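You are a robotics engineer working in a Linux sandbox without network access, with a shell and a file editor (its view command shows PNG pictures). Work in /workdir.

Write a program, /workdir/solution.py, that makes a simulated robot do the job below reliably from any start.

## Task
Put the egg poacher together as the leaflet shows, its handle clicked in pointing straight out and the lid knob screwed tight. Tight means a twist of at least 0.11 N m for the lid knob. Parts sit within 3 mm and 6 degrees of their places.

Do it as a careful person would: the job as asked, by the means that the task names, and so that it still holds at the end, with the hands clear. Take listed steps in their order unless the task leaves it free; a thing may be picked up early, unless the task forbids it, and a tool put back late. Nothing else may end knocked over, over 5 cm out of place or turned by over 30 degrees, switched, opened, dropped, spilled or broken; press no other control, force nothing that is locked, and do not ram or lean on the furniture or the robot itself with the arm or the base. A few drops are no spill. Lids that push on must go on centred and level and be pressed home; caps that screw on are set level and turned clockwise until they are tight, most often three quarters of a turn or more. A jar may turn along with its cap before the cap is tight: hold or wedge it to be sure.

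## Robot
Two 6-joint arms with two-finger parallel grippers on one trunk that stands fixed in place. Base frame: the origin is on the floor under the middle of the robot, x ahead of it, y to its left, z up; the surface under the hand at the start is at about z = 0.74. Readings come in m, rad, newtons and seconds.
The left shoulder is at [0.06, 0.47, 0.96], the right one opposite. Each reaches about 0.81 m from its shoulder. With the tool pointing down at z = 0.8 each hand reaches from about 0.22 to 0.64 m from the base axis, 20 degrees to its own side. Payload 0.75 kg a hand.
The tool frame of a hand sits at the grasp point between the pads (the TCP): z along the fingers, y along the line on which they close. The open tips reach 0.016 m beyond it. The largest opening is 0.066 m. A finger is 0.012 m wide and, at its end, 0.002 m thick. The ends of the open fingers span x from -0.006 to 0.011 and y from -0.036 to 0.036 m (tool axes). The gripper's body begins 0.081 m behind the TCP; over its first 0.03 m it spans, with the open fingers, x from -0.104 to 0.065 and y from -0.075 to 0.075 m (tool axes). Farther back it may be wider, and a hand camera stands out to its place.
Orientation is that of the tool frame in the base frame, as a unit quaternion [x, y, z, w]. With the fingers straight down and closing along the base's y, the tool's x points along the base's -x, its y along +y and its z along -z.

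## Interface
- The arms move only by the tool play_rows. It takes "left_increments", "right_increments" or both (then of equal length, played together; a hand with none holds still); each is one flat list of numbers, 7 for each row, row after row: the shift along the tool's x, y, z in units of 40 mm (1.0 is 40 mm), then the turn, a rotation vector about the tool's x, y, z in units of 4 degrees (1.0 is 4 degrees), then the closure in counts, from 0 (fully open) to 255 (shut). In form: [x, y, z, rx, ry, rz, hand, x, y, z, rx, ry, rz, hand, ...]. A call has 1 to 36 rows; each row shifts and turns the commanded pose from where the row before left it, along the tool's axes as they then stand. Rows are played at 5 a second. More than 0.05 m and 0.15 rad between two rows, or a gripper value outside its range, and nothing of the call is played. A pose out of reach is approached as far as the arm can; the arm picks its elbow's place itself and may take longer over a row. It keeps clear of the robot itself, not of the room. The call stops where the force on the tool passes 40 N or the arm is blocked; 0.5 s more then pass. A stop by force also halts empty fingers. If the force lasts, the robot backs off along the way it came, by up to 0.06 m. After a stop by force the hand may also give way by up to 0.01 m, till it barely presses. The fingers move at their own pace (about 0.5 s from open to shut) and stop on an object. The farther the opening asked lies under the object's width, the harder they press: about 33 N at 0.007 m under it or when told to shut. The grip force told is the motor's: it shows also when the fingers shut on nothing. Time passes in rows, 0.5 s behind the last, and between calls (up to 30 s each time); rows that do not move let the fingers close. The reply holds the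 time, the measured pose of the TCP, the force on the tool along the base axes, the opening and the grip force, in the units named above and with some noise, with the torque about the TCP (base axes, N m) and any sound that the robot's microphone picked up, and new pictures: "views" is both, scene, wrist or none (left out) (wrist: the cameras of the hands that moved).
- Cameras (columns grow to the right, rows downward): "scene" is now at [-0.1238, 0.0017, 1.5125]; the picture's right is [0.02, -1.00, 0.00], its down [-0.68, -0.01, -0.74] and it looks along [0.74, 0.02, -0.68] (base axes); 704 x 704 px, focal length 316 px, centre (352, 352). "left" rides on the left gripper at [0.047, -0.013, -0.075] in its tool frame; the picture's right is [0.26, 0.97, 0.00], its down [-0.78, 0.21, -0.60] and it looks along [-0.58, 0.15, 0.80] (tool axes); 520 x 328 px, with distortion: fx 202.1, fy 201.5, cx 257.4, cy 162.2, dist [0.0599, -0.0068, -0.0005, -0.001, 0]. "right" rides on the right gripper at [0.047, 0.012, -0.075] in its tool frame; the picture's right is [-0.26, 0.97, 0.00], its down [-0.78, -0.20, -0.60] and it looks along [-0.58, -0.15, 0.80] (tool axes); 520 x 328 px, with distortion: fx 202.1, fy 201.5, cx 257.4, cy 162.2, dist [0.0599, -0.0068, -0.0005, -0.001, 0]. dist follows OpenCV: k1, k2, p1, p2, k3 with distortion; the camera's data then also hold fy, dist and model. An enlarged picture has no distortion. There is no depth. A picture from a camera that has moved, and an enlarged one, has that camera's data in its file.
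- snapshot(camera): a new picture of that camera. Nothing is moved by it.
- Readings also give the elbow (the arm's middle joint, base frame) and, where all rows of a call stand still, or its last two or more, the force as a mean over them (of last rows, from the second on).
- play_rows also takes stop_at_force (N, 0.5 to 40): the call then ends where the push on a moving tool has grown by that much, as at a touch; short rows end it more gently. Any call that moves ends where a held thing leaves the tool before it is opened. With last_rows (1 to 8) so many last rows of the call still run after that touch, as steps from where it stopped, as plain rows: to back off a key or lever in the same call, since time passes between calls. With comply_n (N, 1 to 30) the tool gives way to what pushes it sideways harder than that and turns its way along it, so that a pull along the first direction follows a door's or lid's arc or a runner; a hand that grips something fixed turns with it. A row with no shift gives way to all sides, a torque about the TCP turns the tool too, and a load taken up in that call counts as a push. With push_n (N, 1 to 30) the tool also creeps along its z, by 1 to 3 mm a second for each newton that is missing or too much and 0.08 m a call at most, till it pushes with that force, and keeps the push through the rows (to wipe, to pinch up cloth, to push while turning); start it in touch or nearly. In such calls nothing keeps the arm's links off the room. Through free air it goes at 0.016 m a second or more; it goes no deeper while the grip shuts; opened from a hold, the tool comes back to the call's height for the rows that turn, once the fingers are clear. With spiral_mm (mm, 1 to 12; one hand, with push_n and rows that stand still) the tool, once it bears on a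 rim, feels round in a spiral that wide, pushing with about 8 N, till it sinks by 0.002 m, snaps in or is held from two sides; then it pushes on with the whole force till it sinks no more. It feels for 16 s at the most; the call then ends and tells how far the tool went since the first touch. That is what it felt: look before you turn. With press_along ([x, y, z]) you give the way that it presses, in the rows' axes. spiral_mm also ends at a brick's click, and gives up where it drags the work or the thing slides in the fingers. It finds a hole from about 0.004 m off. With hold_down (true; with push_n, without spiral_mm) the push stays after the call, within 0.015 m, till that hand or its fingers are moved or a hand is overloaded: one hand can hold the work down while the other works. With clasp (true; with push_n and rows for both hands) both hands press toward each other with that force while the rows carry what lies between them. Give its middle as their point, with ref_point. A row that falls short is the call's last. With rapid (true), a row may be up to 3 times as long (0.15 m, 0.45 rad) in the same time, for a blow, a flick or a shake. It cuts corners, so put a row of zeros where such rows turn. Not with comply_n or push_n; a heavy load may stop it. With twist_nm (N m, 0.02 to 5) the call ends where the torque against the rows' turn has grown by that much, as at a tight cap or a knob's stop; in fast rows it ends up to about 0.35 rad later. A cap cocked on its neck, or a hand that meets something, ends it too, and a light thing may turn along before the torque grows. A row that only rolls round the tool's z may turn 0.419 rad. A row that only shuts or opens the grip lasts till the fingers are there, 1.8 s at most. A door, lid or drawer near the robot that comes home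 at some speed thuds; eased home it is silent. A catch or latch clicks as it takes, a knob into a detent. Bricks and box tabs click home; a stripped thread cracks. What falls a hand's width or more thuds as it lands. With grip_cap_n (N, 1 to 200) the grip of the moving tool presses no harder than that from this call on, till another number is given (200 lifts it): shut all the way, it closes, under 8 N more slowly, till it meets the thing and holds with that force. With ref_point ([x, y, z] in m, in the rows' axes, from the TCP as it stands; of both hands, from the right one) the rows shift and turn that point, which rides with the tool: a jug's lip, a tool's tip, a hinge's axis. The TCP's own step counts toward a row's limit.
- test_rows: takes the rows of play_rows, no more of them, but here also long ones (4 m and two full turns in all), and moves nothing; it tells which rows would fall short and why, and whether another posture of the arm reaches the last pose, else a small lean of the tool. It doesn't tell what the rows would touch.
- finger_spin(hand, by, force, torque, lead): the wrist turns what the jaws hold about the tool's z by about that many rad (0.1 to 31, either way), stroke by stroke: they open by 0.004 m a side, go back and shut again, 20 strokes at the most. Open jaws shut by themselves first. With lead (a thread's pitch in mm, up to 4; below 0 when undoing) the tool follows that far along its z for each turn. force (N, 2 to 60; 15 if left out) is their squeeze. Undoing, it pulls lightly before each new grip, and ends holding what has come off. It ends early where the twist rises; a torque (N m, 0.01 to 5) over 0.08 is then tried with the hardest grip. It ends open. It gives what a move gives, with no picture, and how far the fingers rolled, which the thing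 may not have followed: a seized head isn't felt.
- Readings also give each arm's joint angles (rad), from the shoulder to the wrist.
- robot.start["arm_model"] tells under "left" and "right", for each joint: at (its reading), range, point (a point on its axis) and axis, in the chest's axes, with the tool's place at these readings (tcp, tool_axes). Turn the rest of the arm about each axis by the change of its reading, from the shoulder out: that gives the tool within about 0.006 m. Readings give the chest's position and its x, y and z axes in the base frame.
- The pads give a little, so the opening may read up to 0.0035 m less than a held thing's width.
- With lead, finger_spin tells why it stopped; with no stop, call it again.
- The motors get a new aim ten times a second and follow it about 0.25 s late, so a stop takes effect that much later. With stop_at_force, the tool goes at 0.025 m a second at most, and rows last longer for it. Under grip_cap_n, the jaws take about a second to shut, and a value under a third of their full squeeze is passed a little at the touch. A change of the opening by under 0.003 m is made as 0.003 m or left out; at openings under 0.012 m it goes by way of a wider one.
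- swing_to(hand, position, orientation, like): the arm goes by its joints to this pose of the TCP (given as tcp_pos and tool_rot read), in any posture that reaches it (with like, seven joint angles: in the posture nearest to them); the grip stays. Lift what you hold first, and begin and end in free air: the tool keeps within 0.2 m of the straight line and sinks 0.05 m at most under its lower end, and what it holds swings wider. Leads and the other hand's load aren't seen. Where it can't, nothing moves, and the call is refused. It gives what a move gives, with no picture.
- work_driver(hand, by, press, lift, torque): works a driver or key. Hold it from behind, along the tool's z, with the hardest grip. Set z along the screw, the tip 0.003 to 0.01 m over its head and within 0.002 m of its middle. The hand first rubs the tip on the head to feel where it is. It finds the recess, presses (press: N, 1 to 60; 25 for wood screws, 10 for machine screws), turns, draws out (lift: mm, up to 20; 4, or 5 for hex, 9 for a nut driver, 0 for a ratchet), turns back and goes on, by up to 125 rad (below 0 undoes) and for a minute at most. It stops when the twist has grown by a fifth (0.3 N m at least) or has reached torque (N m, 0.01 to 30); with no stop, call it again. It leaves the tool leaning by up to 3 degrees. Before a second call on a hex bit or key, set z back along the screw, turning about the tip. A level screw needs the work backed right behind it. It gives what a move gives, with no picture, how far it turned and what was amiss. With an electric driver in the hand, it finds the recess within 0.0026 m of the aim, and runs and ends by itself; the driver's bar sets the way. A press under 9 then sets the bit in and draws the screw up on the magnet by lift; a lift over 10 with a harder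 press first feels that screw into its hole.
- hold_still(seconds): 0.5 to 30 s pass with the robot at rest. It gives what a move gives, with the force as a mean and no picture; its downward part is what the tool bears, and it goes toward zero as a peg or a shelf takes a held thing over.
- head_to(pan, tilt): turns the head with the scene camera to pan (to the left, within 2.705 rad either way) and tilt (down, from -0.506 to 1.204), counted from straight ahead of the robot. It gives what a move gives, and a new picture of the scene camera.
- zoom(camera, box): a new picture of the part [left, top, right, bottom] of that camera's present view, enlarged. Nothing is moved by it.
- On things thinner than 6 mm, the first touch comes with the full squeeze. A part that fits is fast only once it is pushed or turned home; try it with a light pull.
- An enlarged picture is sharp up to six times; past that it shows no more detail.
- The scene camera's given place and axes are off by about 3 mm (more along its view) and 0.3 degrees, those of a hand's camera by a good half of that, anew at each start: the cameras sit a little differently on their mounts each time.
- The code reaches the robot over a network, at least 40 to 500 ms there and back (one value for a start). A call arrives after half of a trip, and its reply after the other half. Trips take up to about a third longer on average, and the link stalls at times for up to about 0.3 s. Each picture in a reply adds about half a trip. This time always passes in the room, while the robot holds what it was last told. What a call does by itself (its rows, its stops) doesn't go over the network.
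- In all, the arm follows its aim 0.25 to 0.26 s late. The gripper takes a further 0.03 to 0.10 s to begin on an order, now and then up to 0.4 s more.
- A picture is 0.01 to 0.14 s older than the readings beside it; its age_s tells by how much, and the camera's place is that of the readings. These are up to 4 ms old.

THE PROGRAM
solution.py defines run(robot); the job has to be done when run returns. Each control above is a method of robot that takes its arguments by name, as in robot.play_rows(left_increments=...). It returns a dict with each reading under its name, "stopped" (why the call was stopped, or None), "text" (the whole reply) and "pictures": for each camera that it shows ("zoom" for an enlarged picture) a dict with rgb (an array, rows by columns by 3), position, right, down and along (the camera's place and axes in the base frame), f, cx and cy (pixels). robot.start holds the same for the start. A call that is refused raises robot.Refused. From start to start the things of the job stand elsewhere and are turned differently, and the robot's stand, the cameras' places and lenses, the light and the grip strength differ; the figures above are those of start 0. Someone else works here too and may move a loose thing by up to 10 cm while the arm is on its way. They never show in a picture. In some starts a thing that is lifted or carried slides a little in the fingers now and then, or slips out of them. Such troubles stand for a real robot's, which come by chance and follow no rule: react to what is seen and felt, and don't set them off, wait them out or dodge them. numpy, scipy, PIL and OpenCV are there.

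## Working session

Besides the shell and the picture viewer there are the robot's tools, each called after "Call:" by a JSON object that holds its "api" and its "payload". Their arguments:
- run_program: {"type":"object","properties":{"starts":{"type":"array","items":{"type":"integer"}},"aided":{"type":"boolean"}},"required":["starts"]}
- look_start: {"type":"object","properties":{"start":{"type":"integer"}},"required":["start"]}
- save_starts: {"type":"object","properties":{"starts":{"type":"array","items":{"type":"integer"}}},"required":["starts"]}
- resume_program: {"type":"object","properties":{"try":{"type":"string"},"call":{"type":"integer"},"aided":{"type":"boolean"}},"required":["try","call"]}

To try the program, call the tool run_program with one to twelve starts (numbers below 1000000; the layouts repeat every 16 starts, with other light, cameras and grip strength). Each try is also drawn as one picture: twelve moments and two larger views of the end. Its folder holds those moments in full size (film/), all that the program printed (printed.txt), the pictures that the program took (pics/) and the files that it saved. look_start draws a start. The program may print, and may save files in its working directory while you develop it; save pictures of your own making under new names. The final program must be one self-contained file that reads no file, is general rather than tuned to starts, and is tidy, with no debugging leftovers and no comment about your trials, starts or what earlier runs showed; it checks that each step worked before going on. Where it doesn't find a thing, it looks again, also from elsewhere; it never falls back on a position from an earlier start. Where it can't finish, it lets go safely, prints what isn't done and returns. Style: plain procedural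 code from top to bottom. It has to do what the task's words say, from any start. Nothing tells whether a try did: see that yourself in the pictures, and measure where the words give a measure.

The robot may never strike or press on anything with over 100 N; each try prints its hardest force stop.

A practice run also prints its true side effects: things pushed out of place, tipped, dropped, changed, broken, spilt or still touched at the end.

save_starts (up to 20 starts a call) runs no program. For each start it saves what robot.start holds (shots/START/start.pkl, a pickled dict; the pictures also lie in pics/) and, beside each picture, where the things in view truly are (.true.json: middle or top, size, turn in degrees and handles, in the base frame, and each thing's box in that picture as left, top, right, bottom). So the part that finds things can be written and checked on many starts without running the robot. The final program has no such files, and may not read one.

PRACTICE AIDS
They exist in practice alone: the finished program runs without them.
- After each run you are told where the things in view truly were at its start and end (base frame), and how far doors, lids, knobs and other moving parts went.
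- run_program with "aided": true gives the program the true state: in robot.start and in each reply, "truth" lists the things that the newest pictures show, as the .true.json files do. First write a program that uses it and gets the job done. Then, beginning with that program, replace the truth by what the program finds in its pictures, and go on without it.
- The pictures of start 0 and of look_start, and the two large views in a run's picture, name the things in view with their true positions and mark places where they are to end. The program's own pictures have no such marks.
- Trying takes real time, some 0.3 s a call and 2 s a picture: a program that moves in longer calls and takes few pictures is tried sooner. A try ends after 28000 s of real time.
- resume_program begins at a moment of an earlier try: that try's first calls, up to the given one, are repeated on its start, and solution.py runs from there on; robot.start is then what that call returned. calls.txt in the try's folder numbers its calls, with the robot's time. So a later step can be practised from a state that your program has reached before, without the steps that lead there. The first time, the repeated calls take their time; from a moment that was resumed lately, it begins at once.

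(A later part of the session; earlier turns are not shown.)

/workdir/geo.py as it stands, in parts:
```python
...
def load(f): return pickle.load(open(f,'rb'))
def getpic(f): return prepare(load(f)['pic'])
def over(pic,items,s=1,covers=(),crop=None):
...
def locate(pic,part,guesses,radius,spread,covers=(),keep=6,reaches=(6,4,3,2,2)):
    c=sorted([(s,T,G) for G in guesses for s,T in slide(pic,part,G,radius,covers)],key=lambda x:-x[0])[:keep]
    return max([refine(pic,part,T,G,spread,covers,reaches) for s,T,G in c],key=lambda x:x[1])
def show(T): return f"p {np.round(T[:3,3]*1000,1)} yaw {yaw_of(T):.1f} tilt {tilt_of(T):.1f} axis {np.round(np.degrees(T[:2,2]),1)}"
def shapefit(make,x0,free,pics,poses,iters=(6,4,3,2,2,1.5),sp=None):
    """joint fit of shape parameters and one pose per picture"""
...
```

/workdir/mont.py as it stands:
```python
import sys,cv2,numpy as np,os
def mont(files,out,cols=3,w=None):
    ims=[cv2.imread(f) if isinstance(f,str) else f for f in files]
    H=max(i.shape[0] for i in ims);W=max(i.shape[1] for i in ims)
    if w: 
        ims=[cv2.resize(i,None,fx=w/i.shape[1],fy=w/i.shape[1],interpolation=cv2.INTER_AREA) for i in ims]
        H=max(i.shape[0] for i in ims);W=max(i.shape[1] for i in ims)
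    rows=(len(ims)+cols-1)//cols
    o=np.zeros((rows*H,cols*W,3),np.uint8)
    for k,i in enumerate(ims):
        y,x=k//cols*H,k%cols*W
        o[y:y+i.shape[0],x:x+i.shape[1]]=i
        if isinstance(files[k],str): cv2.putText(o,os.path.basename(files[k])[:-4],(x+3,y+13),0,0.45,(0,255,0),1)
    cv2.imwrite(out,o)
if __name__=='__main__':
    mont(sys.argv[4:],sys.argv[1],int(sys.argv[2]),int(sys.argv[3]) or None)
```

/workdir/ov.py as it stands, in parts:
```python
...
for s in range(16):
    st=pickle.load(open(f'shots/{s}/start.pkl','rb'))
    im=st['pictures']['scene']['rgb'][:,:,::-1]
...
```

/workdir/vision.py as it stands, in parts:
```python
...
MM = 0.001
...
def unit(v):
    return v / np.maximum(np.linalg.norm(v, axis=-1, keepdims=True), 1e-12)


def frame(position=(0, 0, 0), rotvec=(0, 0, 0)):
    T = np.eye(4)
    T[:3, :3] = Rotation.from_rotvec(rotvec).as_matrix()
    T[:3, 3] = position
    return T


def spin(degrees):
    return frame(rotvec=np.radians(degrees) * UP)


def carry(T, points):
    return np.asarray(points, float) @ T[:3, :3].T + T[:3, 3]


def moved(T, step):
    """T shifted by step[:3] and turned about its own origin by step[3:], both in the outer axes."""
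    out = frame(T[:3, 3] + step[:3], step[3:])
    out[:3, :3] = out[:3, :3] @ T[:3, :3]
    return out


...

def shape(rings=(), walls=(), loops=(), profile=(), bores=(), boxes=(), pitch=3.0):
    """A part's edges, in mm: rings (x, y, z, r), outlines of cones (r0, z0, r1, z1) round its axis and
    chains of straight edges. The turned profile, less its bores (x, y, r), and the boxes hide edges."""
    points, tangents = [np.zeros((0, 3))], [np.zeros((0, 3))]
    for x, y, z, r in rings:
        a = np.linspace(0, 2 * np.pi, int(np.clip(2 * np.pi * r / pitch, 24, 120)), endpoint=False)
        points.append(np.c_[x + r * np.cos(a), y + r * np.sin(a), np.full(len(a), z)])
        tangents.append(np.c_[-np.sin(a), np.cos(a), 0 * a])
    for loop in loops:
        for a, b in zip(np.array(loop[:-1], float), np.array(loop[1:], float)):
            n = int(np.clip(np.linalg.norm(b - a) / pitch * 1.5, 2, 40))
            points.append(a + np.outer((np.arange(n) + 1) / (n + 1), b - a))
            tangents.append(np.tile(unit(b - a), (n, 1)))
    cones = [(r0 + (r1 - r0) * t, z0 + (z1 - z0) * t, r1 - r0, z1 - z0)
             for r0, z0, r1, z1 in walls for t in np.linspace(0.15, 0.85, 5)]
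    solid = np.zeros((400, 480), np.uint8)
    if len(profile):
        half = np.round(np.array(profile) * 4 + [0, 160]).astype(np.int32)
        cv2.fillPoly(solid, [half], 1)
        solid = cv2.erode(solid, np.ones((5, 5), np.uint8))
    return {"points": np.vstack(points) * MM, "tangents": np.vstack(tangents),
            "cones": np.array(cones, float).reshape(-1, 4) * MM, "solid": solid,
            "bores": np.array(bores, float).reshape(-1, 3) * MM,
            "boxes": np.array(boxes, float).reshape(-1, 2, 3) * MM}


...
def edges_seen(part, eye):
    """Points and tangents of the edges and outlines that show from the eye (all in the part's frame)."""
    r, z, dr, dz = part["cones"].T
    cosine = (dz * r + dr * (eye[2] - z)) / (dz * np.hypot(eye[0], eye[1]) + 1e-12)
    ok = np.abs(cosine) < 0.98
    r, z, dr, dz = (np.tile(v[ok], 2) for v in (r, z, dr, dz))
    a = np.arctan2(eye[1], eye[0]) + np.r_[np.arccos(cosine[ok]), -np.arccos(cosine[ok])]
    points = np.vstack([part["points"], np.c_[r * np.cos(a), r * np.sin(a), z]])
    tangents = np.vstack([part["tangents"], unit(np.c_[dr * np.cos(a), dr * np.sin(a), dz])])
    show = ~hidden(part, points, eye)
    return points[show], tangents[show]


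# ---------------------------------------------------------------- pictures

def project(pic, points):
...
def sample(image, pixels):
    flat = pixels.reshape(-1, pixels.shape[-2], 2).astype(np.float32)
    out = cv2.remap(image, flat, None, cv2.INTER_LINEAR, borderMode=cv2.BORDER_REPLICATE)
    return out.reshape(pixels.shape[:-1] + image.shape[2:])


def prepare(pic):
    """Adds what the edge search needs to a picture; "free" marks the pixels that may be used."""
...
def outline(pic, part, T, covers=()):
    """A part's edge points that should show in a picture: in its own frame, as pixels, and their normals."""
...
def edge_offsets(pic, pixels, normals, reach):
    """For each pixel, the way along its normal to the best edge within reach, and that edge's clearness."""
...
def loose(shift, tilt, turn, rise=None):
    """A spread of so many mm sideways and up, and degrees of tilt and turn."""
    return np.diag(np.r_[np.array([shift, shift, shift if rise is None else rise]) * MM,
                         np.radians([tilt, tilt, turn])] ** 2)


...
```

View /workdir/pics/m.png

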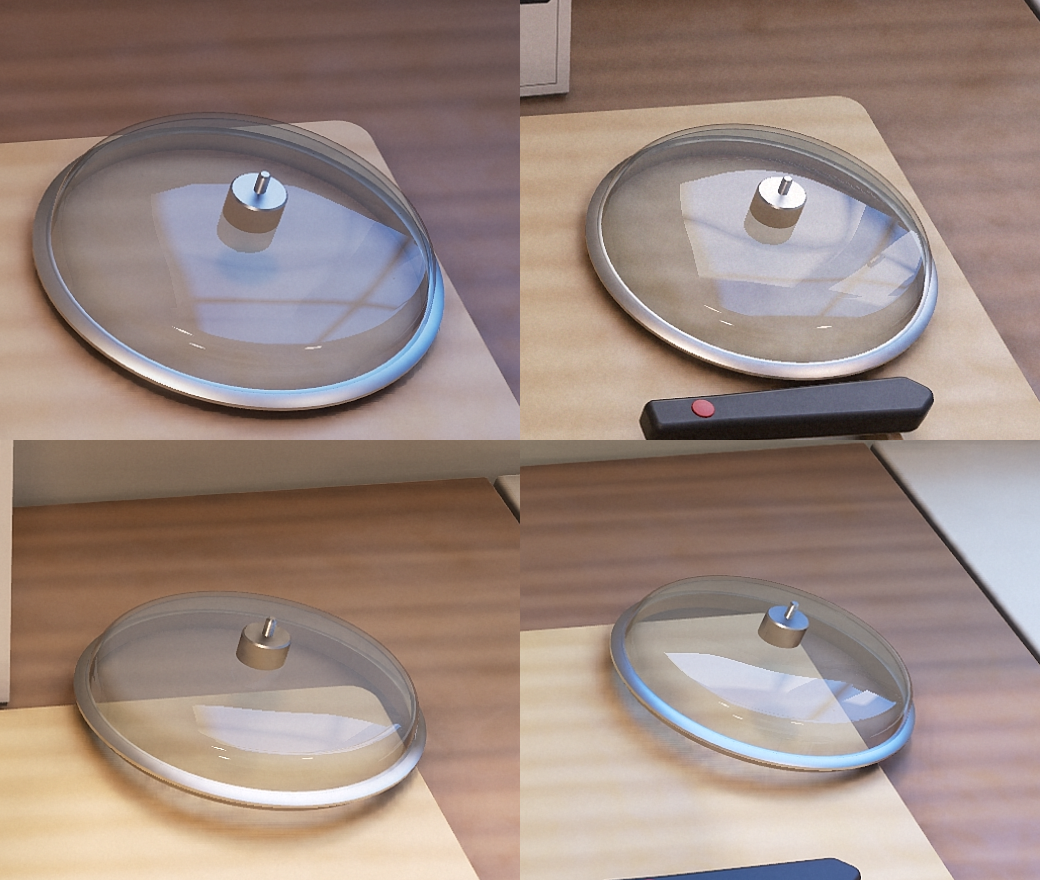

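View /workdir/pics/m2.png

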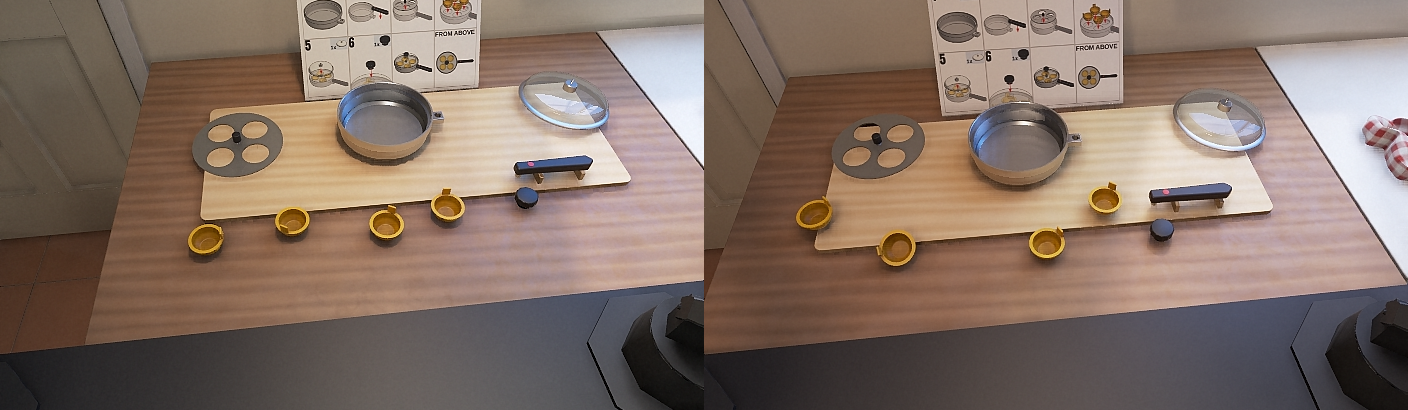

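```bash
cd /workdir; cat >> geo.py <<'EOF'
import glob
def deep(pic,T,ds=(-.012,-.006,0,.006,.012)):
    s=unit(T[:3,3]-pic['position']); return [moved(T,np.r_[s*d,0,0,0]) for d in ds]
def zooms(kind,starts=(0,2,4,5,6,9,10,11),upright=True):
    out=[]
    for s in starts:
        tr=load(f'runs/007_start{s}/scene.pkl')['truth']
        for i,t in enumerate(tr):
            if t['name'].endswith(kind) and (t['tilt']==0 or not upright):
                c=np.array(t['centre']); c[2]-=t['size'][2]/2
                if kind=='pan': c[1]+=.0132
                out.append((s,getpic(f'runs/007_start{s}/{kind}{i}.pkl'),frame(c)@spin(t['yaw']),t))
    return out
EOF
cat > g4.py <<'EOF'
from geo import *
def lid(x):
    return shape(rings=[(0,0,x['z1'],101.5),(0,0,x['z0'],101.5),(0,0,x['z2'],x['ri']),(0,0,x['zt']-.3,x['rb']-.3),(0,0,x['zb'],x['rb']),(0,0,65.6,2.4)],
      walls=[(x['rb'],x['zb'],x['rb'],x['zt']),(x['rs'],x['zt'],x['rs'],65)],
      profile=[(0,x['zb']),(x['rb'],x['zb']),(x['rb'],x['zt']),(3,x['zt']),(3,66),(0,66)])
x=dict(z0=6,z1=8,z2=11,ri=93.5,rb=14,zb=40,zt=54,rs=3)
Z=zooms('lid'); pics=[z[1] for z in Z]; poses=[]
for s,p,G,t in Z:
    T,sc,n=locate(p,lid(x),deep(p,G),40,loose(15,1,2),reaches=(10,6,4,3,2)); poses.append(T); print(show(T),sc,n)
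for f in ('lid_b','lid_c','lid_a'):
    p=getpic(f'runs/006_start0/{f}.pkl'); G=moved(frame([.6815,-.489+.008,.752]),np.radians([0,0,0,4,4,0]))
    T,sc,n=locate(p,lid(x),deep(p,G),80,loose(15,3,2),reaches=(14,10,6,4,3,2)); print(show(T),sc,n)
    if f!='lid_a': poses.append(T); pics.append(p)
x,poses=shapefit(lid,x,list(x),pics,poses,iters=(10,8,6,4,3,2,2))
for T in poses: print(show(T))
ims=[over(p,[(lid(x),T)],crop=20) for p,T in list(zip(pics,poses))]
def knob(x):
    return shape(rings=[(0,0,x['z2'],x['r']),(0,0,x['z1'],x['r']),(0,0,.3,x['rn'])],
      walls=[(x['r'],x['z1'],x['r'],x['z2']),(x['rn'],0,x['rn'],10)],
      profile=[(0,0),(x['rn'],0),(x['rn'],x['z1']-3),(x['r'],x['z1']),(x['r'],x['z2']),(12,28),(0,28)])
x=dict(r=20.3,z1=13,z2=26,rn=12)
Z=zooms('knob',(2,5,10)); pics=[z[1] for z in Z]; poses=[]
for s,p,G,t in Z:
    T,sc,n=locate(p,knob(x),deep(p,G),40,loose(15,1,2),reaches=(10,6,4,3,2)); poses.append(T); print(show(T),sc,n)
for f in ('knob_a','knob_b'):
    p=getpic(f'runs/006_start0/{f}.pkl')
    Gs=[frame([.373,-.240,.757])@spin(a)@frame(rotvec=[0,np.radians(59),0])@frame([0,0,-.014]) for a in range(140,230,15)]
    T,sc,n=locate(p,knob(x),[g for G in Gs for g in deep(p,G,(-.008,0,.008))],80,loose(15,5,5),reaches=(14,10,6,4,3,2)); print(show(T),sc,n); poses.append(T); pics.append(p)
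x,poses=shapefit(knob,x,list(x),pics,poses,iters=(10,8,6,4,3,3,3))
for T in poses: print(show(T))
mont([ims[0],ims[2],ims[3]]+[over(p,[(knob(x),T)],crop=20,s=2) for p,T in list(zip(pics,poses))[2:]],'pics/m.png',3,420)
EOF
python3 g4.py
```

```text
p [ 593.1 -433.7  759. ] yaw -90.0 tilt 0.1 axis [-0.1 -0.1] 0.6707104967571793 430
p [ 561.4 -473.4  760.8] yaw -7.0 tilt 0.2 axis [-0.1 -0.1] 0.705381558960224 430
p [ 688.1 -494.2  751.7] yaw 0.0 tilt 4.4 axis [ 2.6 -3.5] 0.4323534805934079 161
p [ 683.3 -491.3  755.7] yaw 0.0 tilt 5.8 axis [ 3.4 -4.7] 0.5357606384352472 292
p [ 677.6 -493.4  763. ] yaw 0.0 tilt 5.0 axis [ 1.7 -4.7] 0.8412489067453136 63
{'z0': '6.80±0.21', 'z1': '7.07±0.23', 'z2': '11.98±0.20', 'ri': '92.91±0.07', 'rb': '13.38±0.08', 'zb': '38.13±0.25', 'zt': '54.58±0.15', 'rs': '2.85±0.09'}
p [ 591.  -432.6  761.5] yaw -90.0 tilt 0.6 axis [-0.5  0.2]
p [ 558.1 -471.3  763.5] yaw -7.0 tilt 0.3 axis [ 0.2 -0.2]
p [ 683.5 -492.1  755.7] yaw -0.4 tilt 4.9 axis [ 2.5 -4.2]
p [ 682.5 -490.8  756.5] yaw -0.0 tilt 6.3 axis [ 3.7 -5.1]
p [ 501.6 -243.4  754.8] yaw 117.0 tilt 0.1 axis [0.  0.1] 0.5759488505570204 84
p [ 421.3 -419.3  752. ] yaw -102.0 tilt 0.2 axis [ 0.2 -0.1] 0.5908578134519352 84
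p [ 418.8 -139.8  746.7] yaw 98.0 tilt 0.1 axis [-0.1  0. ] 0.57265806359133 81
p [ 379.5 -242.5  759.5] yaw 170.3 tilt 60.0 axis [-49.    8.1] 0.5981009426476973 65
p [ 387.9 -246.2  759. ] yaw 169.8 tilt 57.9 axis [-47.7   8.8] 0.4985183410117756 94
{'r': '20.83±0.14', 'z1': '12.95±0.21', 'z2': '26.06±0.23', 'rn': '12.79±0.14'}
p [ 501.8 -244.   753.2] yaw 117.0 tilt 3.4 axis [ 3.3 -0.8]
p [ 421.5 -418.9  751.1] yaw -102.0 tilt 3.1 axis [ 2.7 -1.5]
p [ 415.3 -140.   749.3] yaw 97.9 tilt 4.8 axis [4.6 1.2]
p [ 382.6 -241.4  756.8] yaw 173.3 tilt 59.1 axis [-48.9   5.3]
p [ 388.4 -242.9  755.8] yaw 170.6 tilt 58.6 axis [-48.2   8.1]
```

View /workdir/pics/m.png

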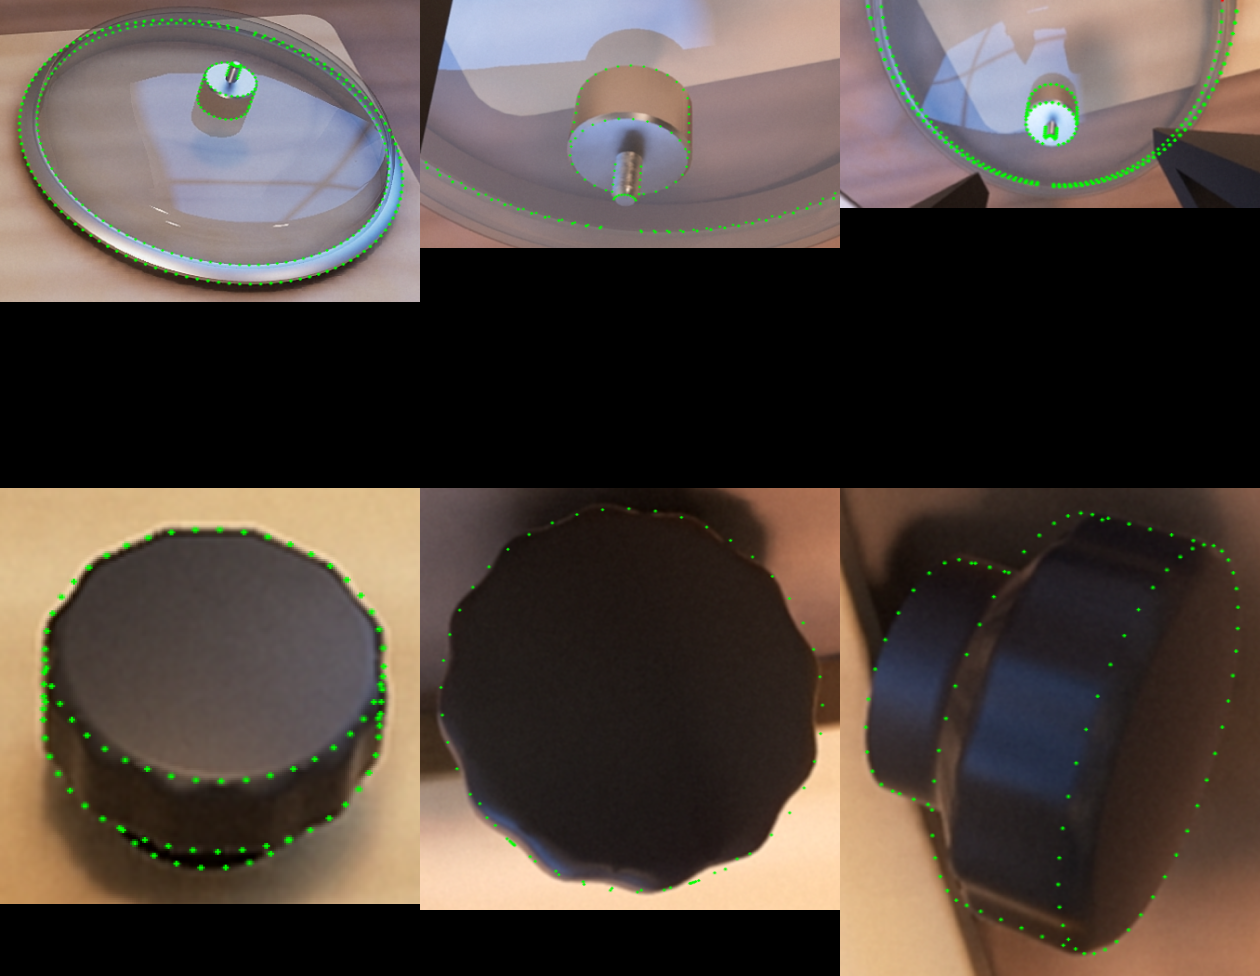

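```bash
cd /workdir; cat > g5.py <<'EOF'
from geo import *
from scipy.optimize import least_squares
H=[(52*np.cos(a),52*np.sin(a)) for a in np.radians([45,135,225,315])]
INS=shape(rings=[(0,0,z,97) for z in (0,3)]+[(*h,z,28.5) for h in H for z in (0,3)]+[(0,0,28.5,8.5),(0,0,11,8.7)],walls=[(9,11,9,28)],profile=[(0,0),(97,0),(97,3),(4,3),(4,11),(9,11),(9,29),(0,29)],bores=[(*h,28.5) for h in H])
CUP=shape(rings=[(0,0,27,31.5),(0,0,27,25.7)],loops=[[(r,-8,27),(r,-8,43.7),(r,8,43.7),(r,8,27)] for r in (27.2,30.4)],boxes=[[(27.2,-8,27),(30.4,8,44)]])
PAN=shape(rings=[(0,0,58,101.5),(0,0,58,98.5),(0,0,42.5,92.3),(0,0,3,86),(0,0,40.5,101.5)],profile=[(0,0),(88,0),(96,11),(96,38),(101.5,40.5),(101.5,58),(98.5,58),(98.5,42.5),(92.3,42.5),(92.3,10),(86,3),(0,3)])
KNOB=shape(rings=[(0,0,27,20.5),(0,0,13,20.5),(0,0,.3,12.8)],walls=[(20.5,13,20.5,27),(12.8,0,12.8,10)],profile=[(0,0),(12.8,0),(12.8,10),(20.5,13),(20.5,27),(0,28)])
corr={}
for s in (2,4,5,6,9,10,11):
    A=[];B=[];K=[]
    for kind,part,z in (('insert',INS,3),('cup',CUP,27),('pan',PAN,58),('knob',KNOB,20)):
        for _,p,G,t in zooms(kind,(s,)):
            T,sc,n=locate(p,part,deep(p,G,(-.005,.005)),40,loose(15,.5,2)); A.append(carry(T,[0,0,z*MM])); B.append(carry(G,[0,0,z*MM])); K.append(kind)
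    A=np.array(A);B=np.array(B); c=p['position']
    def res(x):
        E=moved(frame(c),x)@frame(-c)
        return np.r_[((unit(carry(E,B)-c)-unit(A-c))*1000).ravel()/.4,x[:3]/.004,x[3:]/.006]
    x=least_squares(res,np.zeros(6)).x; E=moved(frame(c),x)@frame(-c); corr[s]=E
    print(s,np.round(x[:3]*1000,1),np.degrees(x[3:]).round(2),'res',np.abs(res(x)[:-6]).max().round(1),{k+str(i):round(float(np.linalg.norm(a-c)/np.linalg.norm(b-c)),4) for i,(k,a,b) in enumerate(zip(K,A,carry(E,B)))})
pickle.dump(corr,open('corr.pkl','wb'))
EOF
python3 g5.py
```

```text
2 [-3.4 -0.9 -0.9] [ 0.13 -0.1   0.18] res 0.5 {'insert0': 0.9991, 'cup1': 0.9998, 'cup2': 1.0, 'cup3': 0.9997, 'knob4': 1.0073}
4 [-2.4 -1.   1.8] [ 0.08 -0.19  0.22] res 0.4 {'insert0': 0.999, 'cup1': 1.0005, 'cup2': 1.0002, 'cup3': 0.9999, 'knob4': 1.0057}
5 [ 0.6 -1.6 -1.2] [-0.51 -0.29  0.38] res 0.4 {'insert0': 0.9998, 'cup1': 0.9991, 'cup2': 0.9996, 'cup3': 1.0, 'cup4': 0.9999, 'knob5': 1.0082}
6 [-4.4  0.3  4.4] [-0.19 -0.25  0.19] res 0.7 {'insert0': 0.9997, 'cup1': 1.0015, 'cup2': 1.0021, 'cup3': 0.9991, 'knob4': 1.0116}
9 [-3.9  0.   3.7] [ 0.13 -0.11  0.11] res 0.3 {'insert0': 0.999, 'cup1': 1.0015, 'cup2': 0.9994, 'cup3': 0.9985, 'knob4': 0.9938}
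10 [-3.4 -1.9 -0.6] [-0.11  0.08  0.14] res 0.4 {'insert0': 0.9989, 'cup1': 1.0015, 'cup2': 0.9988, 'cup3': 1.0023, 'cup4': 1.0015, 'knob5': 1.0063}
11 [-1.1 -1.  -2.3] [ 0.15 -0.17 -0.13] res 0.4 {'insert0': 0.9986, 'cup1': 0.9993, 'cup2': 1.0019, 'cup3': 0.9997, 'knob4': 0.9976}
```

```bash
cd /workdir; cat > g6.py <<'EOF'
from geo import *
corr=pickle.load(open('corr.pkl','rb'))
def unwrap(p,T,angles,rs,zs,mode):
    # picture resampled on the radial half plane (r,z) at the given world azimuths relative to the eye
    eye=carry(np.linalg.inv(T),p['position']); a0=np.arctan2(eye[1],eye[0]); out=[]
    for a in angles:
        a=a0+np.radians(a); R,Z=np.meshgrid(rs,zs)
        P=np.stack([R*np.cos(a),R*np.sin(a),Z],-1)*MM
        im=sample(p['rgb'].astype(np.float32),project(p,carry(T,P))).astype(np.uint8)[:,:,::-1].copy()
        for i,r in enumerate(rs):
            if abs(r/5-round(r/5))<1e-6: im[:6,i]=(0,255,0); cv2.putText(im,'%d'%round(r),(i-8,18),0,.35,(0,255,0))
        for i,z in enumerate(zs):
            if abs(z/5-round(z/5))<1e-6: im[i,:6]=(0,255,0); cv2.putText(im,'%d'%round(z),(8,i+4),0,.35,(0,255,0))
        out.append(im)
    return out
ims=[]
for s,p,G,t in zooms('lid',(2,9)):
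    T=corr[s]@G
    ims+=unwrap(p,T,(3,90,-90,177),np.arange(85,110,.1),np.arange(22,-3,-.1),0)
    ims+=unwrap(p,T,(90,),np.arange(-20,20,.16),np.arange(70,30,-.16),0)
mont(ims,'pics/m.png',5)
ims=[]
for s,p,G,t in zooms('handle',(2,9)):
    T=corr[s]@G; print(show(G))
    for z in (31,):
        X,Y=np.meshgrid(np.arange(-85,85,.15),np.arange(20,-50,-.15))
        im=sample(p['rgb'].astype(np.float32),project(p,carry(T,np.stack([X,Y,0*X+z],-1)*MM))).astype(np.uint8)[:,:,::-1].copy()
        for x in range(-80,85,10): i=int((x+85)/.15); im[:8,i]=(0,255,0); cv2.putText(im,str(x),(i-8,20),0,.35,(0,255,0))
        for y in range(-45,20,5): i=int((20-y)/.15); im[i,:8]=(0,255,0); cv2.putText(im,str(y),(10,i+4),0,.35,(0,255,0))
        ims.append(im); print(unit(carry(np.linalg.inv(T),p['position'])))
mont(ims[:1],'pics/m2.png',1)
EOF
python3 g6.py
```

```text
p [ 425. -388.  759.] yaw -90.0 tilt 0.0 axis [0. 0.]
[-0.38031341 -0.55013733  0.7434451 ]
p [ 425. -438.  759.] yaw -90.0 tilt 0.0 axis [0. 0.]
[-0.42265057 -0.5409098   0.72717472]
```

View /workdir/pics/m.png

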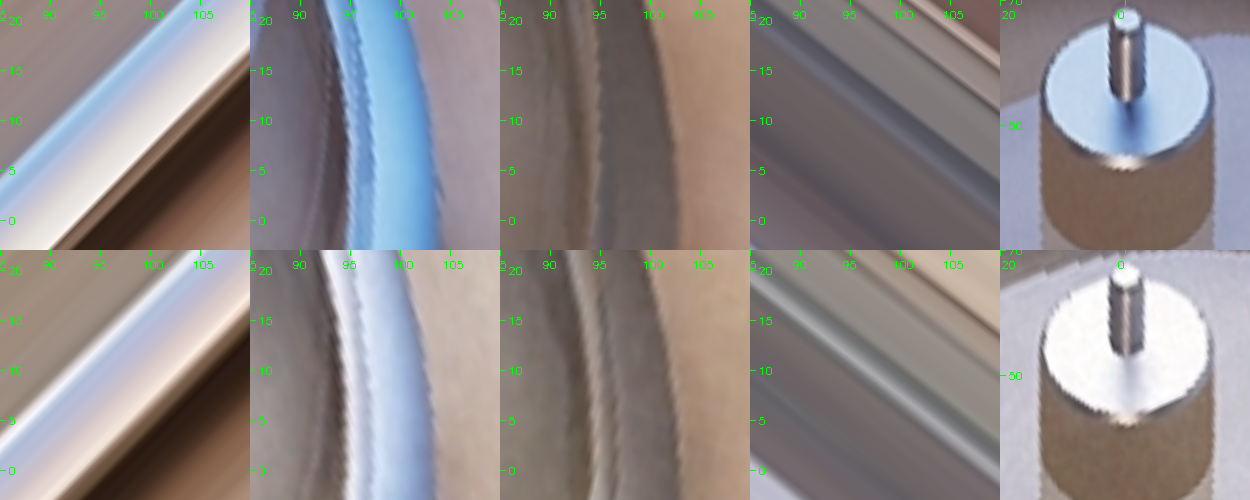

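View /workdir/pics/m2.png

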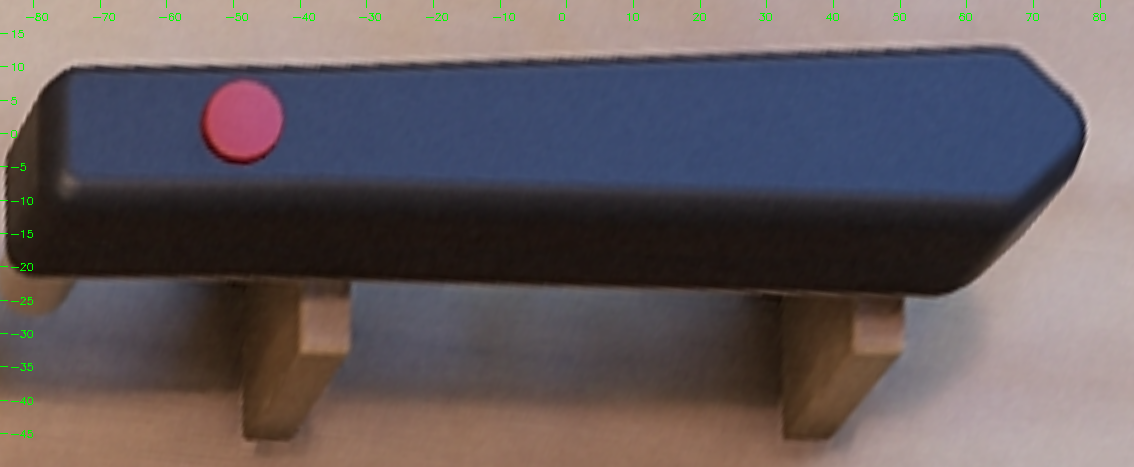

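```bash
cd /workdir; python3 - <<'EOF'
s=open('vision.py').read()
s=s.replace('def shape(rings=(), walls=(), loops=(), profile=(), bores=(), boxes=(), pitch=3.0):','def shape(rings=(), walls=(), loops=(), rounded=(), profile=(), bores=(), boxes=(), pitch=3.0):')
old=s[s.index('''    """A part's edges, in mm'''):s.index('    cones = [')]
new='''    """A part's edges, in mm: rings (x, y, z, r), outlines of cones (r0, z0, r1, z1) round its axis, chains of
    sharp edges and chains of 3 mm roundings. The turned profile, less its bores (x, y, r), and the boxes hide edges."""
    sharp, round_edges = [chain(loop, pitch) for loop in loops], [chain(loop, pitch) for loop in rounded]
    for x, y, z, r in rings:
        a = np.linspace(0, 2 * np.pi, int(np.clip(2 * np.pi * r / pitch, 24, 120)), endpoint=False)
        sharp.append(np.c_[x + r * np.cos(a), y + r * np.sin(a), 0 * a + z, -np.sin(a), np.cos(a), 0 * a])
'''
s=s.replace(old,new)
s=s.replace('''def shape(''','''def chain(corners, pitch):
    """Points along a chain of straight edges, each with its tangent."""
    out = []
    for a, b in zip(np.array(corners[:-1], float), np.array(corners[1:], float)):
        n = int(np.clip(1.5 * np.linalg.norm(b - a) / pitch, 2, 40))
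        out += [np.r_[a + (b - a) * (k + 1) / (n + 1), unit(b - a)] for k in range(n)]
    return np.array(out)


def shape(''')
s=s.replace('''{"points": np.vstack(points) * MM, "tangents": np.vstack(tangents),
''','''{"sharp": np.vstack(sharp) * MM, "round": np.vstack(round_edges + [np.zeros((0, 6))]) * MM,
''')
s=s.replace('''    points = np.vstack([part["points"], np.c_[r * np.cos(a), r * np.sin(a), z]])
    tangents = np.vstack([part["tangents"], unit(np.c_[dr * np.cos(a), dr * np.sin(a), dz])])
''','''    rods = part["round"]
    aside = np.c_[3 * MM * unit(np.cross(rods[:, 3:], eye - rods[:, :3])), 0 * rods[:, 3:]]
    edges = np.vstack([part["sharp"], rods + aside, rods - aside,
                       np.c_[r * np.cos(a), r * np.sin(a), z, dr * np.cos(a), dr * np.sin(a), dz]])
    points, tangents = edges[:, :3], unit(edges[:, 3:])
''')
s=s.replace('''# ---------------------------------------------------------------- pictures''','''# Each part's frame has its origin at the middle of its underside (the handle's: of its peg's) and z up.
# x points to the pan's lug, along the handle, to a cup's tab and between two holes of the insert.
HOLES = [(52 * np.cos(a), 52 * np.sin(a)) for a in np.radians([45, 135, 225, 315])]
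HANDLE_PLAN = [(-8, -8), (33, -8), (134, -11), (143, 0), (134, 11), (33, 8), (-8, 8), (-8, -8)]
PAN = shape(rings=[(0, 0, 58, 101.5), (0, 0, 58, 98.5), (0, 0, 42.5, 92.3), (0, 0, 3, 86), (0, 0, 40.5, 101.5),
                   (117.3, 0, 35, 7.2)],
            loops=[[(101, -11.7, z), (128, -11.7, z), (128, 11.7, z), (101, 11.7, z)] for z in (34.7, 21.3)],
            profile=[(0, 0), (88, 0), (96, 11), (96, 38), (101.5, 40.5), (101.5, 58), (98.5, 58), (98.5, 42.5),
                     (92.3, 42.5), (92.3, 10), (86, 3), (0, 3)],
            boxes=[[(100, -12, 21), (128, 12, 35)]])
HANDLE = shape(rings=[(18, 0, 32.7, 6)],
               rounded=[[(x, y, z) for x, y in HANDLE_PLAN] for z in (15, 29)]
               + [[(x, y, 15), (x, y, 29)] for x, y in HANDLE_PLAN[:-1] if x != 33],
               boxes=[[(-10.4, -10.4, 13.5), (137, 10.4, 30.5)], [(-9.4, -9.4, 12.3), (138, 9.4, 31.7)],
                      [(70, -11.4, 13.3), (136, 11.4, 30.7)], [(105, -12.5, 13.3), (135, 12.5, 30.7)],
                      [(130, -5, 13), (142, 5, 31)]])
INSERT = shape(rings=[(x, y, z, r) for x, y, r in [(0, 0, 97)] + [(*h, 28.5) for h in HOLES] for z in (0, 3)]
               + [(0, 0, 28.5, 8.5), (0, 0, 11, 8.7)], walls=[(9, 11, 9, 28)],
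               profile=[(0, 0), (97, 0), (97, 3), (4, 3), (4, 11), (9, 11), (9, 29), (0, 29)],
               bores=[(*h, 28.5) for h in HOLES], pitch=4.5)
CUP = shape(rings=[(0, 0, 27, 31.5), (0, 0, 27, 25.7), (0, 0, 2, 20), (0, 0, 10, 24.8)],
            loops=[[(r, -8, 27), (r, -8, 43.7), (r, 8, 43.7), (r, 8, 27)] for r in (27.2, 30.4)],
            profile=[(0, 0), (18, 0), (24.8, 10), (27, 25), (31.5, 25), (31.5, 27), (0, 27)],
            boxes=[[(27.2, -8, 27), (30.4, 8, 44)]])
LID = shape(rings=[(0, 0, 7, 102.5), (0, 0, 12.5, 94), (0, 0, 53.7, 13.5), (0, 0, 38.5, 13.8)],
            walls=[(13.8, 39, 13.8, 53), (3, 54, 3, 65)],
            profile=[(0, 38), (13.8, 38), (13.8, 54), (3, 54), (3, 66), (0, 66)])
KNOB = shape(rings=[(0, 0, 27, 20.5), (0, 0, 13, 20.5), (0, 0, 0.3, 12.8)],
             walls=[(20.5, 13, 20.5, 27), (12.8, 0, 12.8, 10)],
             profile=[(0, 0), (12.8, 0), (12.8, 10), (20.5, 13), (20.5, 27), (0, 28)])


# ---------------------------------------------------------------- pictures''')
open('vision.py','w').write(s)
EOF
cat > g7.py <<'EOF'
from geo import *
def tool(r,h):
    T=frame(r[h+'_tcp_pos']); T[:3,:3]=Rotation.from_quat(r[h+'_tool_rot']).as_matrix(); return T
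F=np.array([(-6,0,16),(6,0,16),(-6,2,16),(6,2,16),(-17,0,-55),(17,0,-55),(-19,32,-40),(19,32,-40),(-19,32,-60),(19,32,-60)],float)
ims=[]
for f,h in (('005_start0/fing_0','right'),('005_start0/fing_140','right'),('005_start0/fing_255','right'),('005_start0/cal_l1','left')):
    d=load(f'runs/{f}.pkl'); p=d['pic']; T=tool(d['r'],h); o=d['r'][h+'_opening']; print(o)
    im=np.ascontiguousarray((255*(p['rgb'][:,:,::-1]/255)**.5).astype(np.uint8))
    for sg in (1,-1):
        P=(F*MM+[0,o/2,0])*[1,sg,1]; P=np.vstack([np.linspace(a,b,8) for a in P for b in P])
        W=carry(T,P); W=W[(W-p['position'])@p['along']>.012]
        cv2.polylines(im,[cv2.convexHull(project(p,W).astype(np.int32))],True,(0,255,0))
    u=project(p,T[:3,3]); cv2.circle(im,tuple(u.astype(int)),2,(0,0,255),-1)
    ims.append(im)
mont(ims,'pics/m.png',2)
EOF
python3 g7.py
```

```text
0.066
0.03
0.0
0.066
```

View /workdir/pics/m.png

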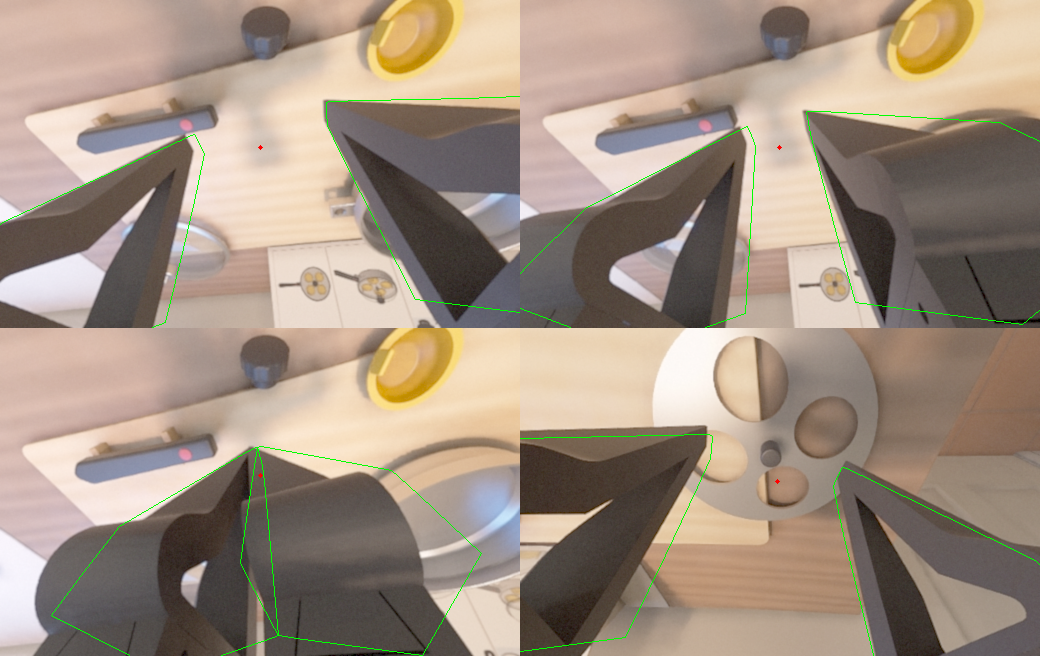

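```bash
cd /workdir; cat >> geo.py <<'EOF'
def tool(r,h):
    T=frame(r[h+'_tcp_pos']); T[:3,:3]=Rotation.from_quat(r[h+'_tool_rot']).as_matrix(); return T
EOF
cat > g8.py <<'EOF'
from geo import *
ims=[]
for h in ('left','right'):
  for s in range(16):
    st=load(f'shots/{s}/start.pkl'); p=st['pictures'][h]; T=tool(st,h); Ti=np.linalg.inv(T)
    if s<5: print(h,s,(carry(Ti,p['position'])*1000).round(1),(Ti[:3,:3]@p['along']).round(3),p['f'],p['cx'],p['cy'],p['dist'],p['rgb'].shape)
    if s in (1,4,7):
        X,Y=np.meshgrid(np.arange(25,-30,-.2),np.arange(-60,60,.2),indexing='ij')
        im=sample(p['rgb'].astype(np.float32),project(p,carry(T,np.stack([X,Y,0*X+16],-1)*MM)))
        im=np.ascontiguousarray((255*(im[:,:,::-1]/255)**.5).astype(np.uint8))
        for y in range(-50,60,10): i=int((y+60)/.2); im[:8,i]=(0,255,0); cv2.putText(im,str(y),(i-8,20),0,.35,(0,255,0))
        for x in range(-25,25,5): i=int((25-x)/.2); im[i,:8]=(0,255,0); cv2.putText(im,str(x),(10,i+4),0,.35,(0,255,0))
        for x in(-6,6):
            for y in(-33,33): cv2.circle(im,(int((y+60)/.2),int((25-x)/.2)),2,(0,0,255),-1)
        ims.append(im)
mont([ims[i] for i in (0,3,1,4,2,5)],'pics/m.png',2)
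EOF
python3 g8.py
```

```text
left 0 [ 48.7 -12.6 -75.3] [-0.577  0.153  0.802] 202.1 257.4 162.2 [ 0.0599 -0.0068 -0.0005 -0.001   0.    ] (328, 520, 3)
left 1 [ 48.5 -12.  -75.6] [-0.575  0.153  0.804] 202.1 257.4 162.2 [ 0.0599 -0.0068 -0.0005 -0.001   0.    ] (328, 520, 3)
left 2 [ 48.2 -12.8 -75.3] [-0.577  0.154  0.802] 202.1 257.4 162.2 [ 0.0599 -0.0068 -0.0005 -0.001   0.    ] (328, 520, 3)
left 3 [ 48.4 -11.5 -75.3] [-0.575  0.154  0.804] 202.1 257.4 162.2 [ 0.0599 -0.0068 -0.0005 -0.001   0.    ] (328, 520, 3)
left 4 [ 47.1 -14.  -75.1] [-0.577  0.152  0.803] 202.1 257.4 162.2 [ 0.0599 -0.0068 -0.0005 -0.001   0.    ] (328, 520, 3)
right 0 [ 47.   11.2 -76. ] [-0.576 -0.155  0.802] 202.1 257.4 162.2 [ 0.0599 -0.0068 -0.0005 -0.001   0.    ] (328, 520, 3)
right 1 [ 47.2  11.5 -76. ] [-0.576 -0.152  0.803] 202.1 257.4 162.2 [ 0.0599 -0.0068 -0.0005 -0.001   0.    ] (328, 520, 3)
right 2 [ 47.2  11.7 -76.1] [-0.578 -0.153  0.802] 202.1 257.4 162.2 [ 0.0599 -0.0068 -0.0005 -0.001   0.    ] (328, 520, 3)
right 3 [ 47.7  11.7 -76.2] [-0.574 -0.153  0.804] 202.1 257.4 162.2 [ 0.0599 -0.0068 -0.0005 -0.001   0.    ] (328, 520, 3)
right 4 [ 45.6  12.6 -76.1] [-0.576 -0.154  0.802] 202.1 257.4 162.2 [ 0.0599 -0.0068 -0.0005 -0.001   0.    ] (328, 520, 3)
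```

View /workdir/pics/m.png

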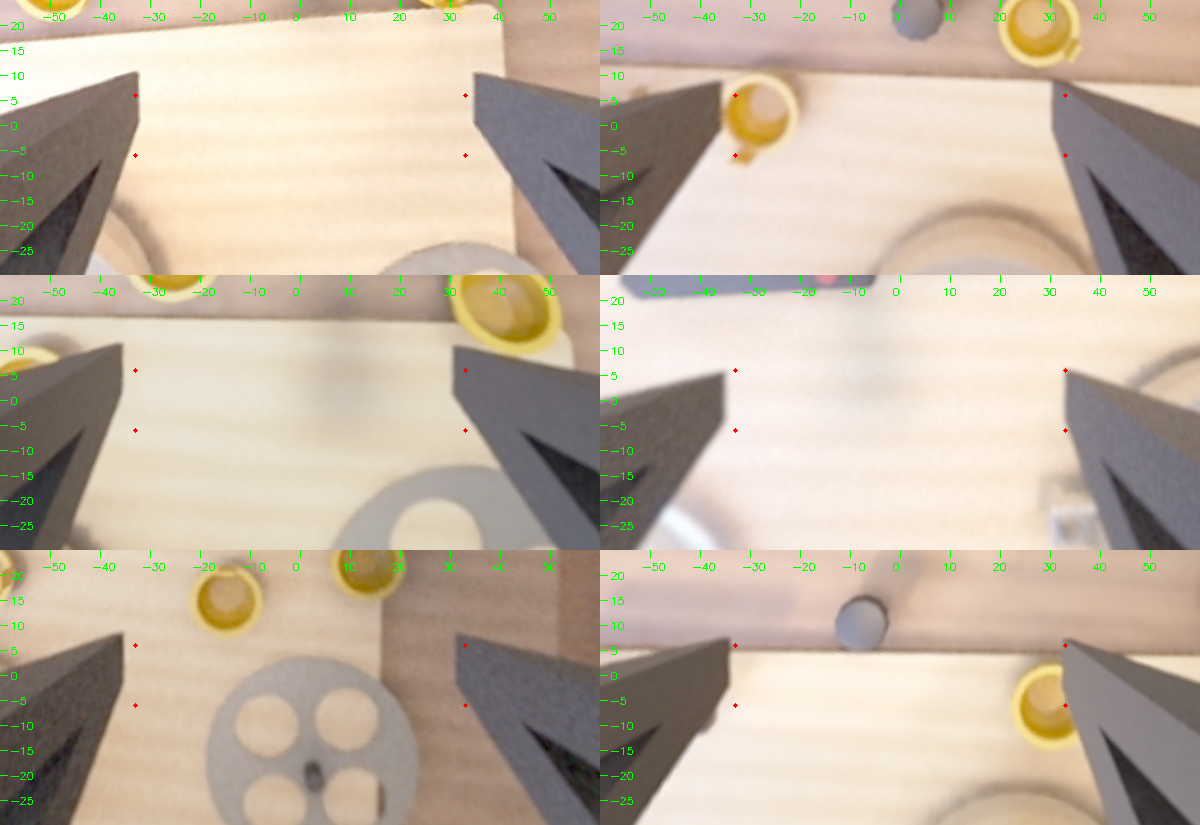

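```bash
cd /workdir; cat > g8.py <<'EOF'
from geo import *
def fing(x):
    return shape(loops=[[(x['ux'],s*x['uy'],-14),(x['x1'],s*x['y'],16),(x['x0'],s*x['y'],16),(x['lx'],s*x['y'],-14)] for s in(1,-1)],pitch=1.5)
x=dict(ux=16.,uy=52.,x1=9.,y=33.6,x0=-1.,lx=-8.)
pics=[];T0=[]
for h in ('left','right'):
  for s in range(16):
    st=load(f'shots/{s}/start.pkl'); p=prepare(st['pictures'][h]); pics.append(p); T0.append(tool(st,h))
for it in range(4):
    part=fing(x); poses=[locate(p,part,[T],12,loose(2,.15,.15),keep=2,reaches=(6,4,3,2,2)) for p,T in zip(pics,T0)]
    d=np.array([(np.linalg.inv(T)@P[0])[:3,3]*1000 for T,P in zip(T0,poses)])
    print(np.round([P[1] for P in poses],2).min(),np.mean([P[1] for P in poses]),d[:16].mean(0),d[16:].mean(0),d.std(0))
    A=[];b=[]
    for p,(T,_,_) in zip(pics,poses):
        P,u,n=outline(p,part,T); off,cl=edge_offsets(p,u,n,(8,5,3,2)[it]); J=[]
        for k in x:
            y=dict(x); y[k]+=1e-3; J.append(((outline(p,fing(y),T)[1]-u)*n).sum(1)/1e-3)
        A.append(np.array(J).T*cl[:,None]); b.append(off*cl)
    A=np.vstack(A); b=np.concatenate(b); st=np.linalg.solve(A.T@A+np.eye(6)*20,A.T@b)
    for k,v in zip(x,st): x[k]+=v
    for k in ('ux','x1','x0','lx'): x[k]+=d[:,0].mean()
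    print({k:round(v,2) for k,v in x.items()})
mont([over(pics[i],[(fing(x),poses[i][0])],s=2,crop=10) for i in (1,20)],'pics/m.png',2,600)
EOF
python3 g8.py
```

```text
0.47 0.5519815919562012 [ 0.42385257 -0.52810912  0.36492364] [-0.62252423 -1.17981091 -0.6786463 ] [1.68008908 1.34921079 1.08720986]Traceback (most recent call last):
  File "/workdir/g8.py", line 17, in <module>
    y=dict(x); y[k]+=1e-3; J.append(((outline(p,fing(y),T)[1]-u)*n).sum(1)/1e-3)
                                      ~~~~~~~~~~~~~~~~~~~~~~~^~
ValueError: operands could not be broadcast together with shapes (148,2) (150,2) 
```

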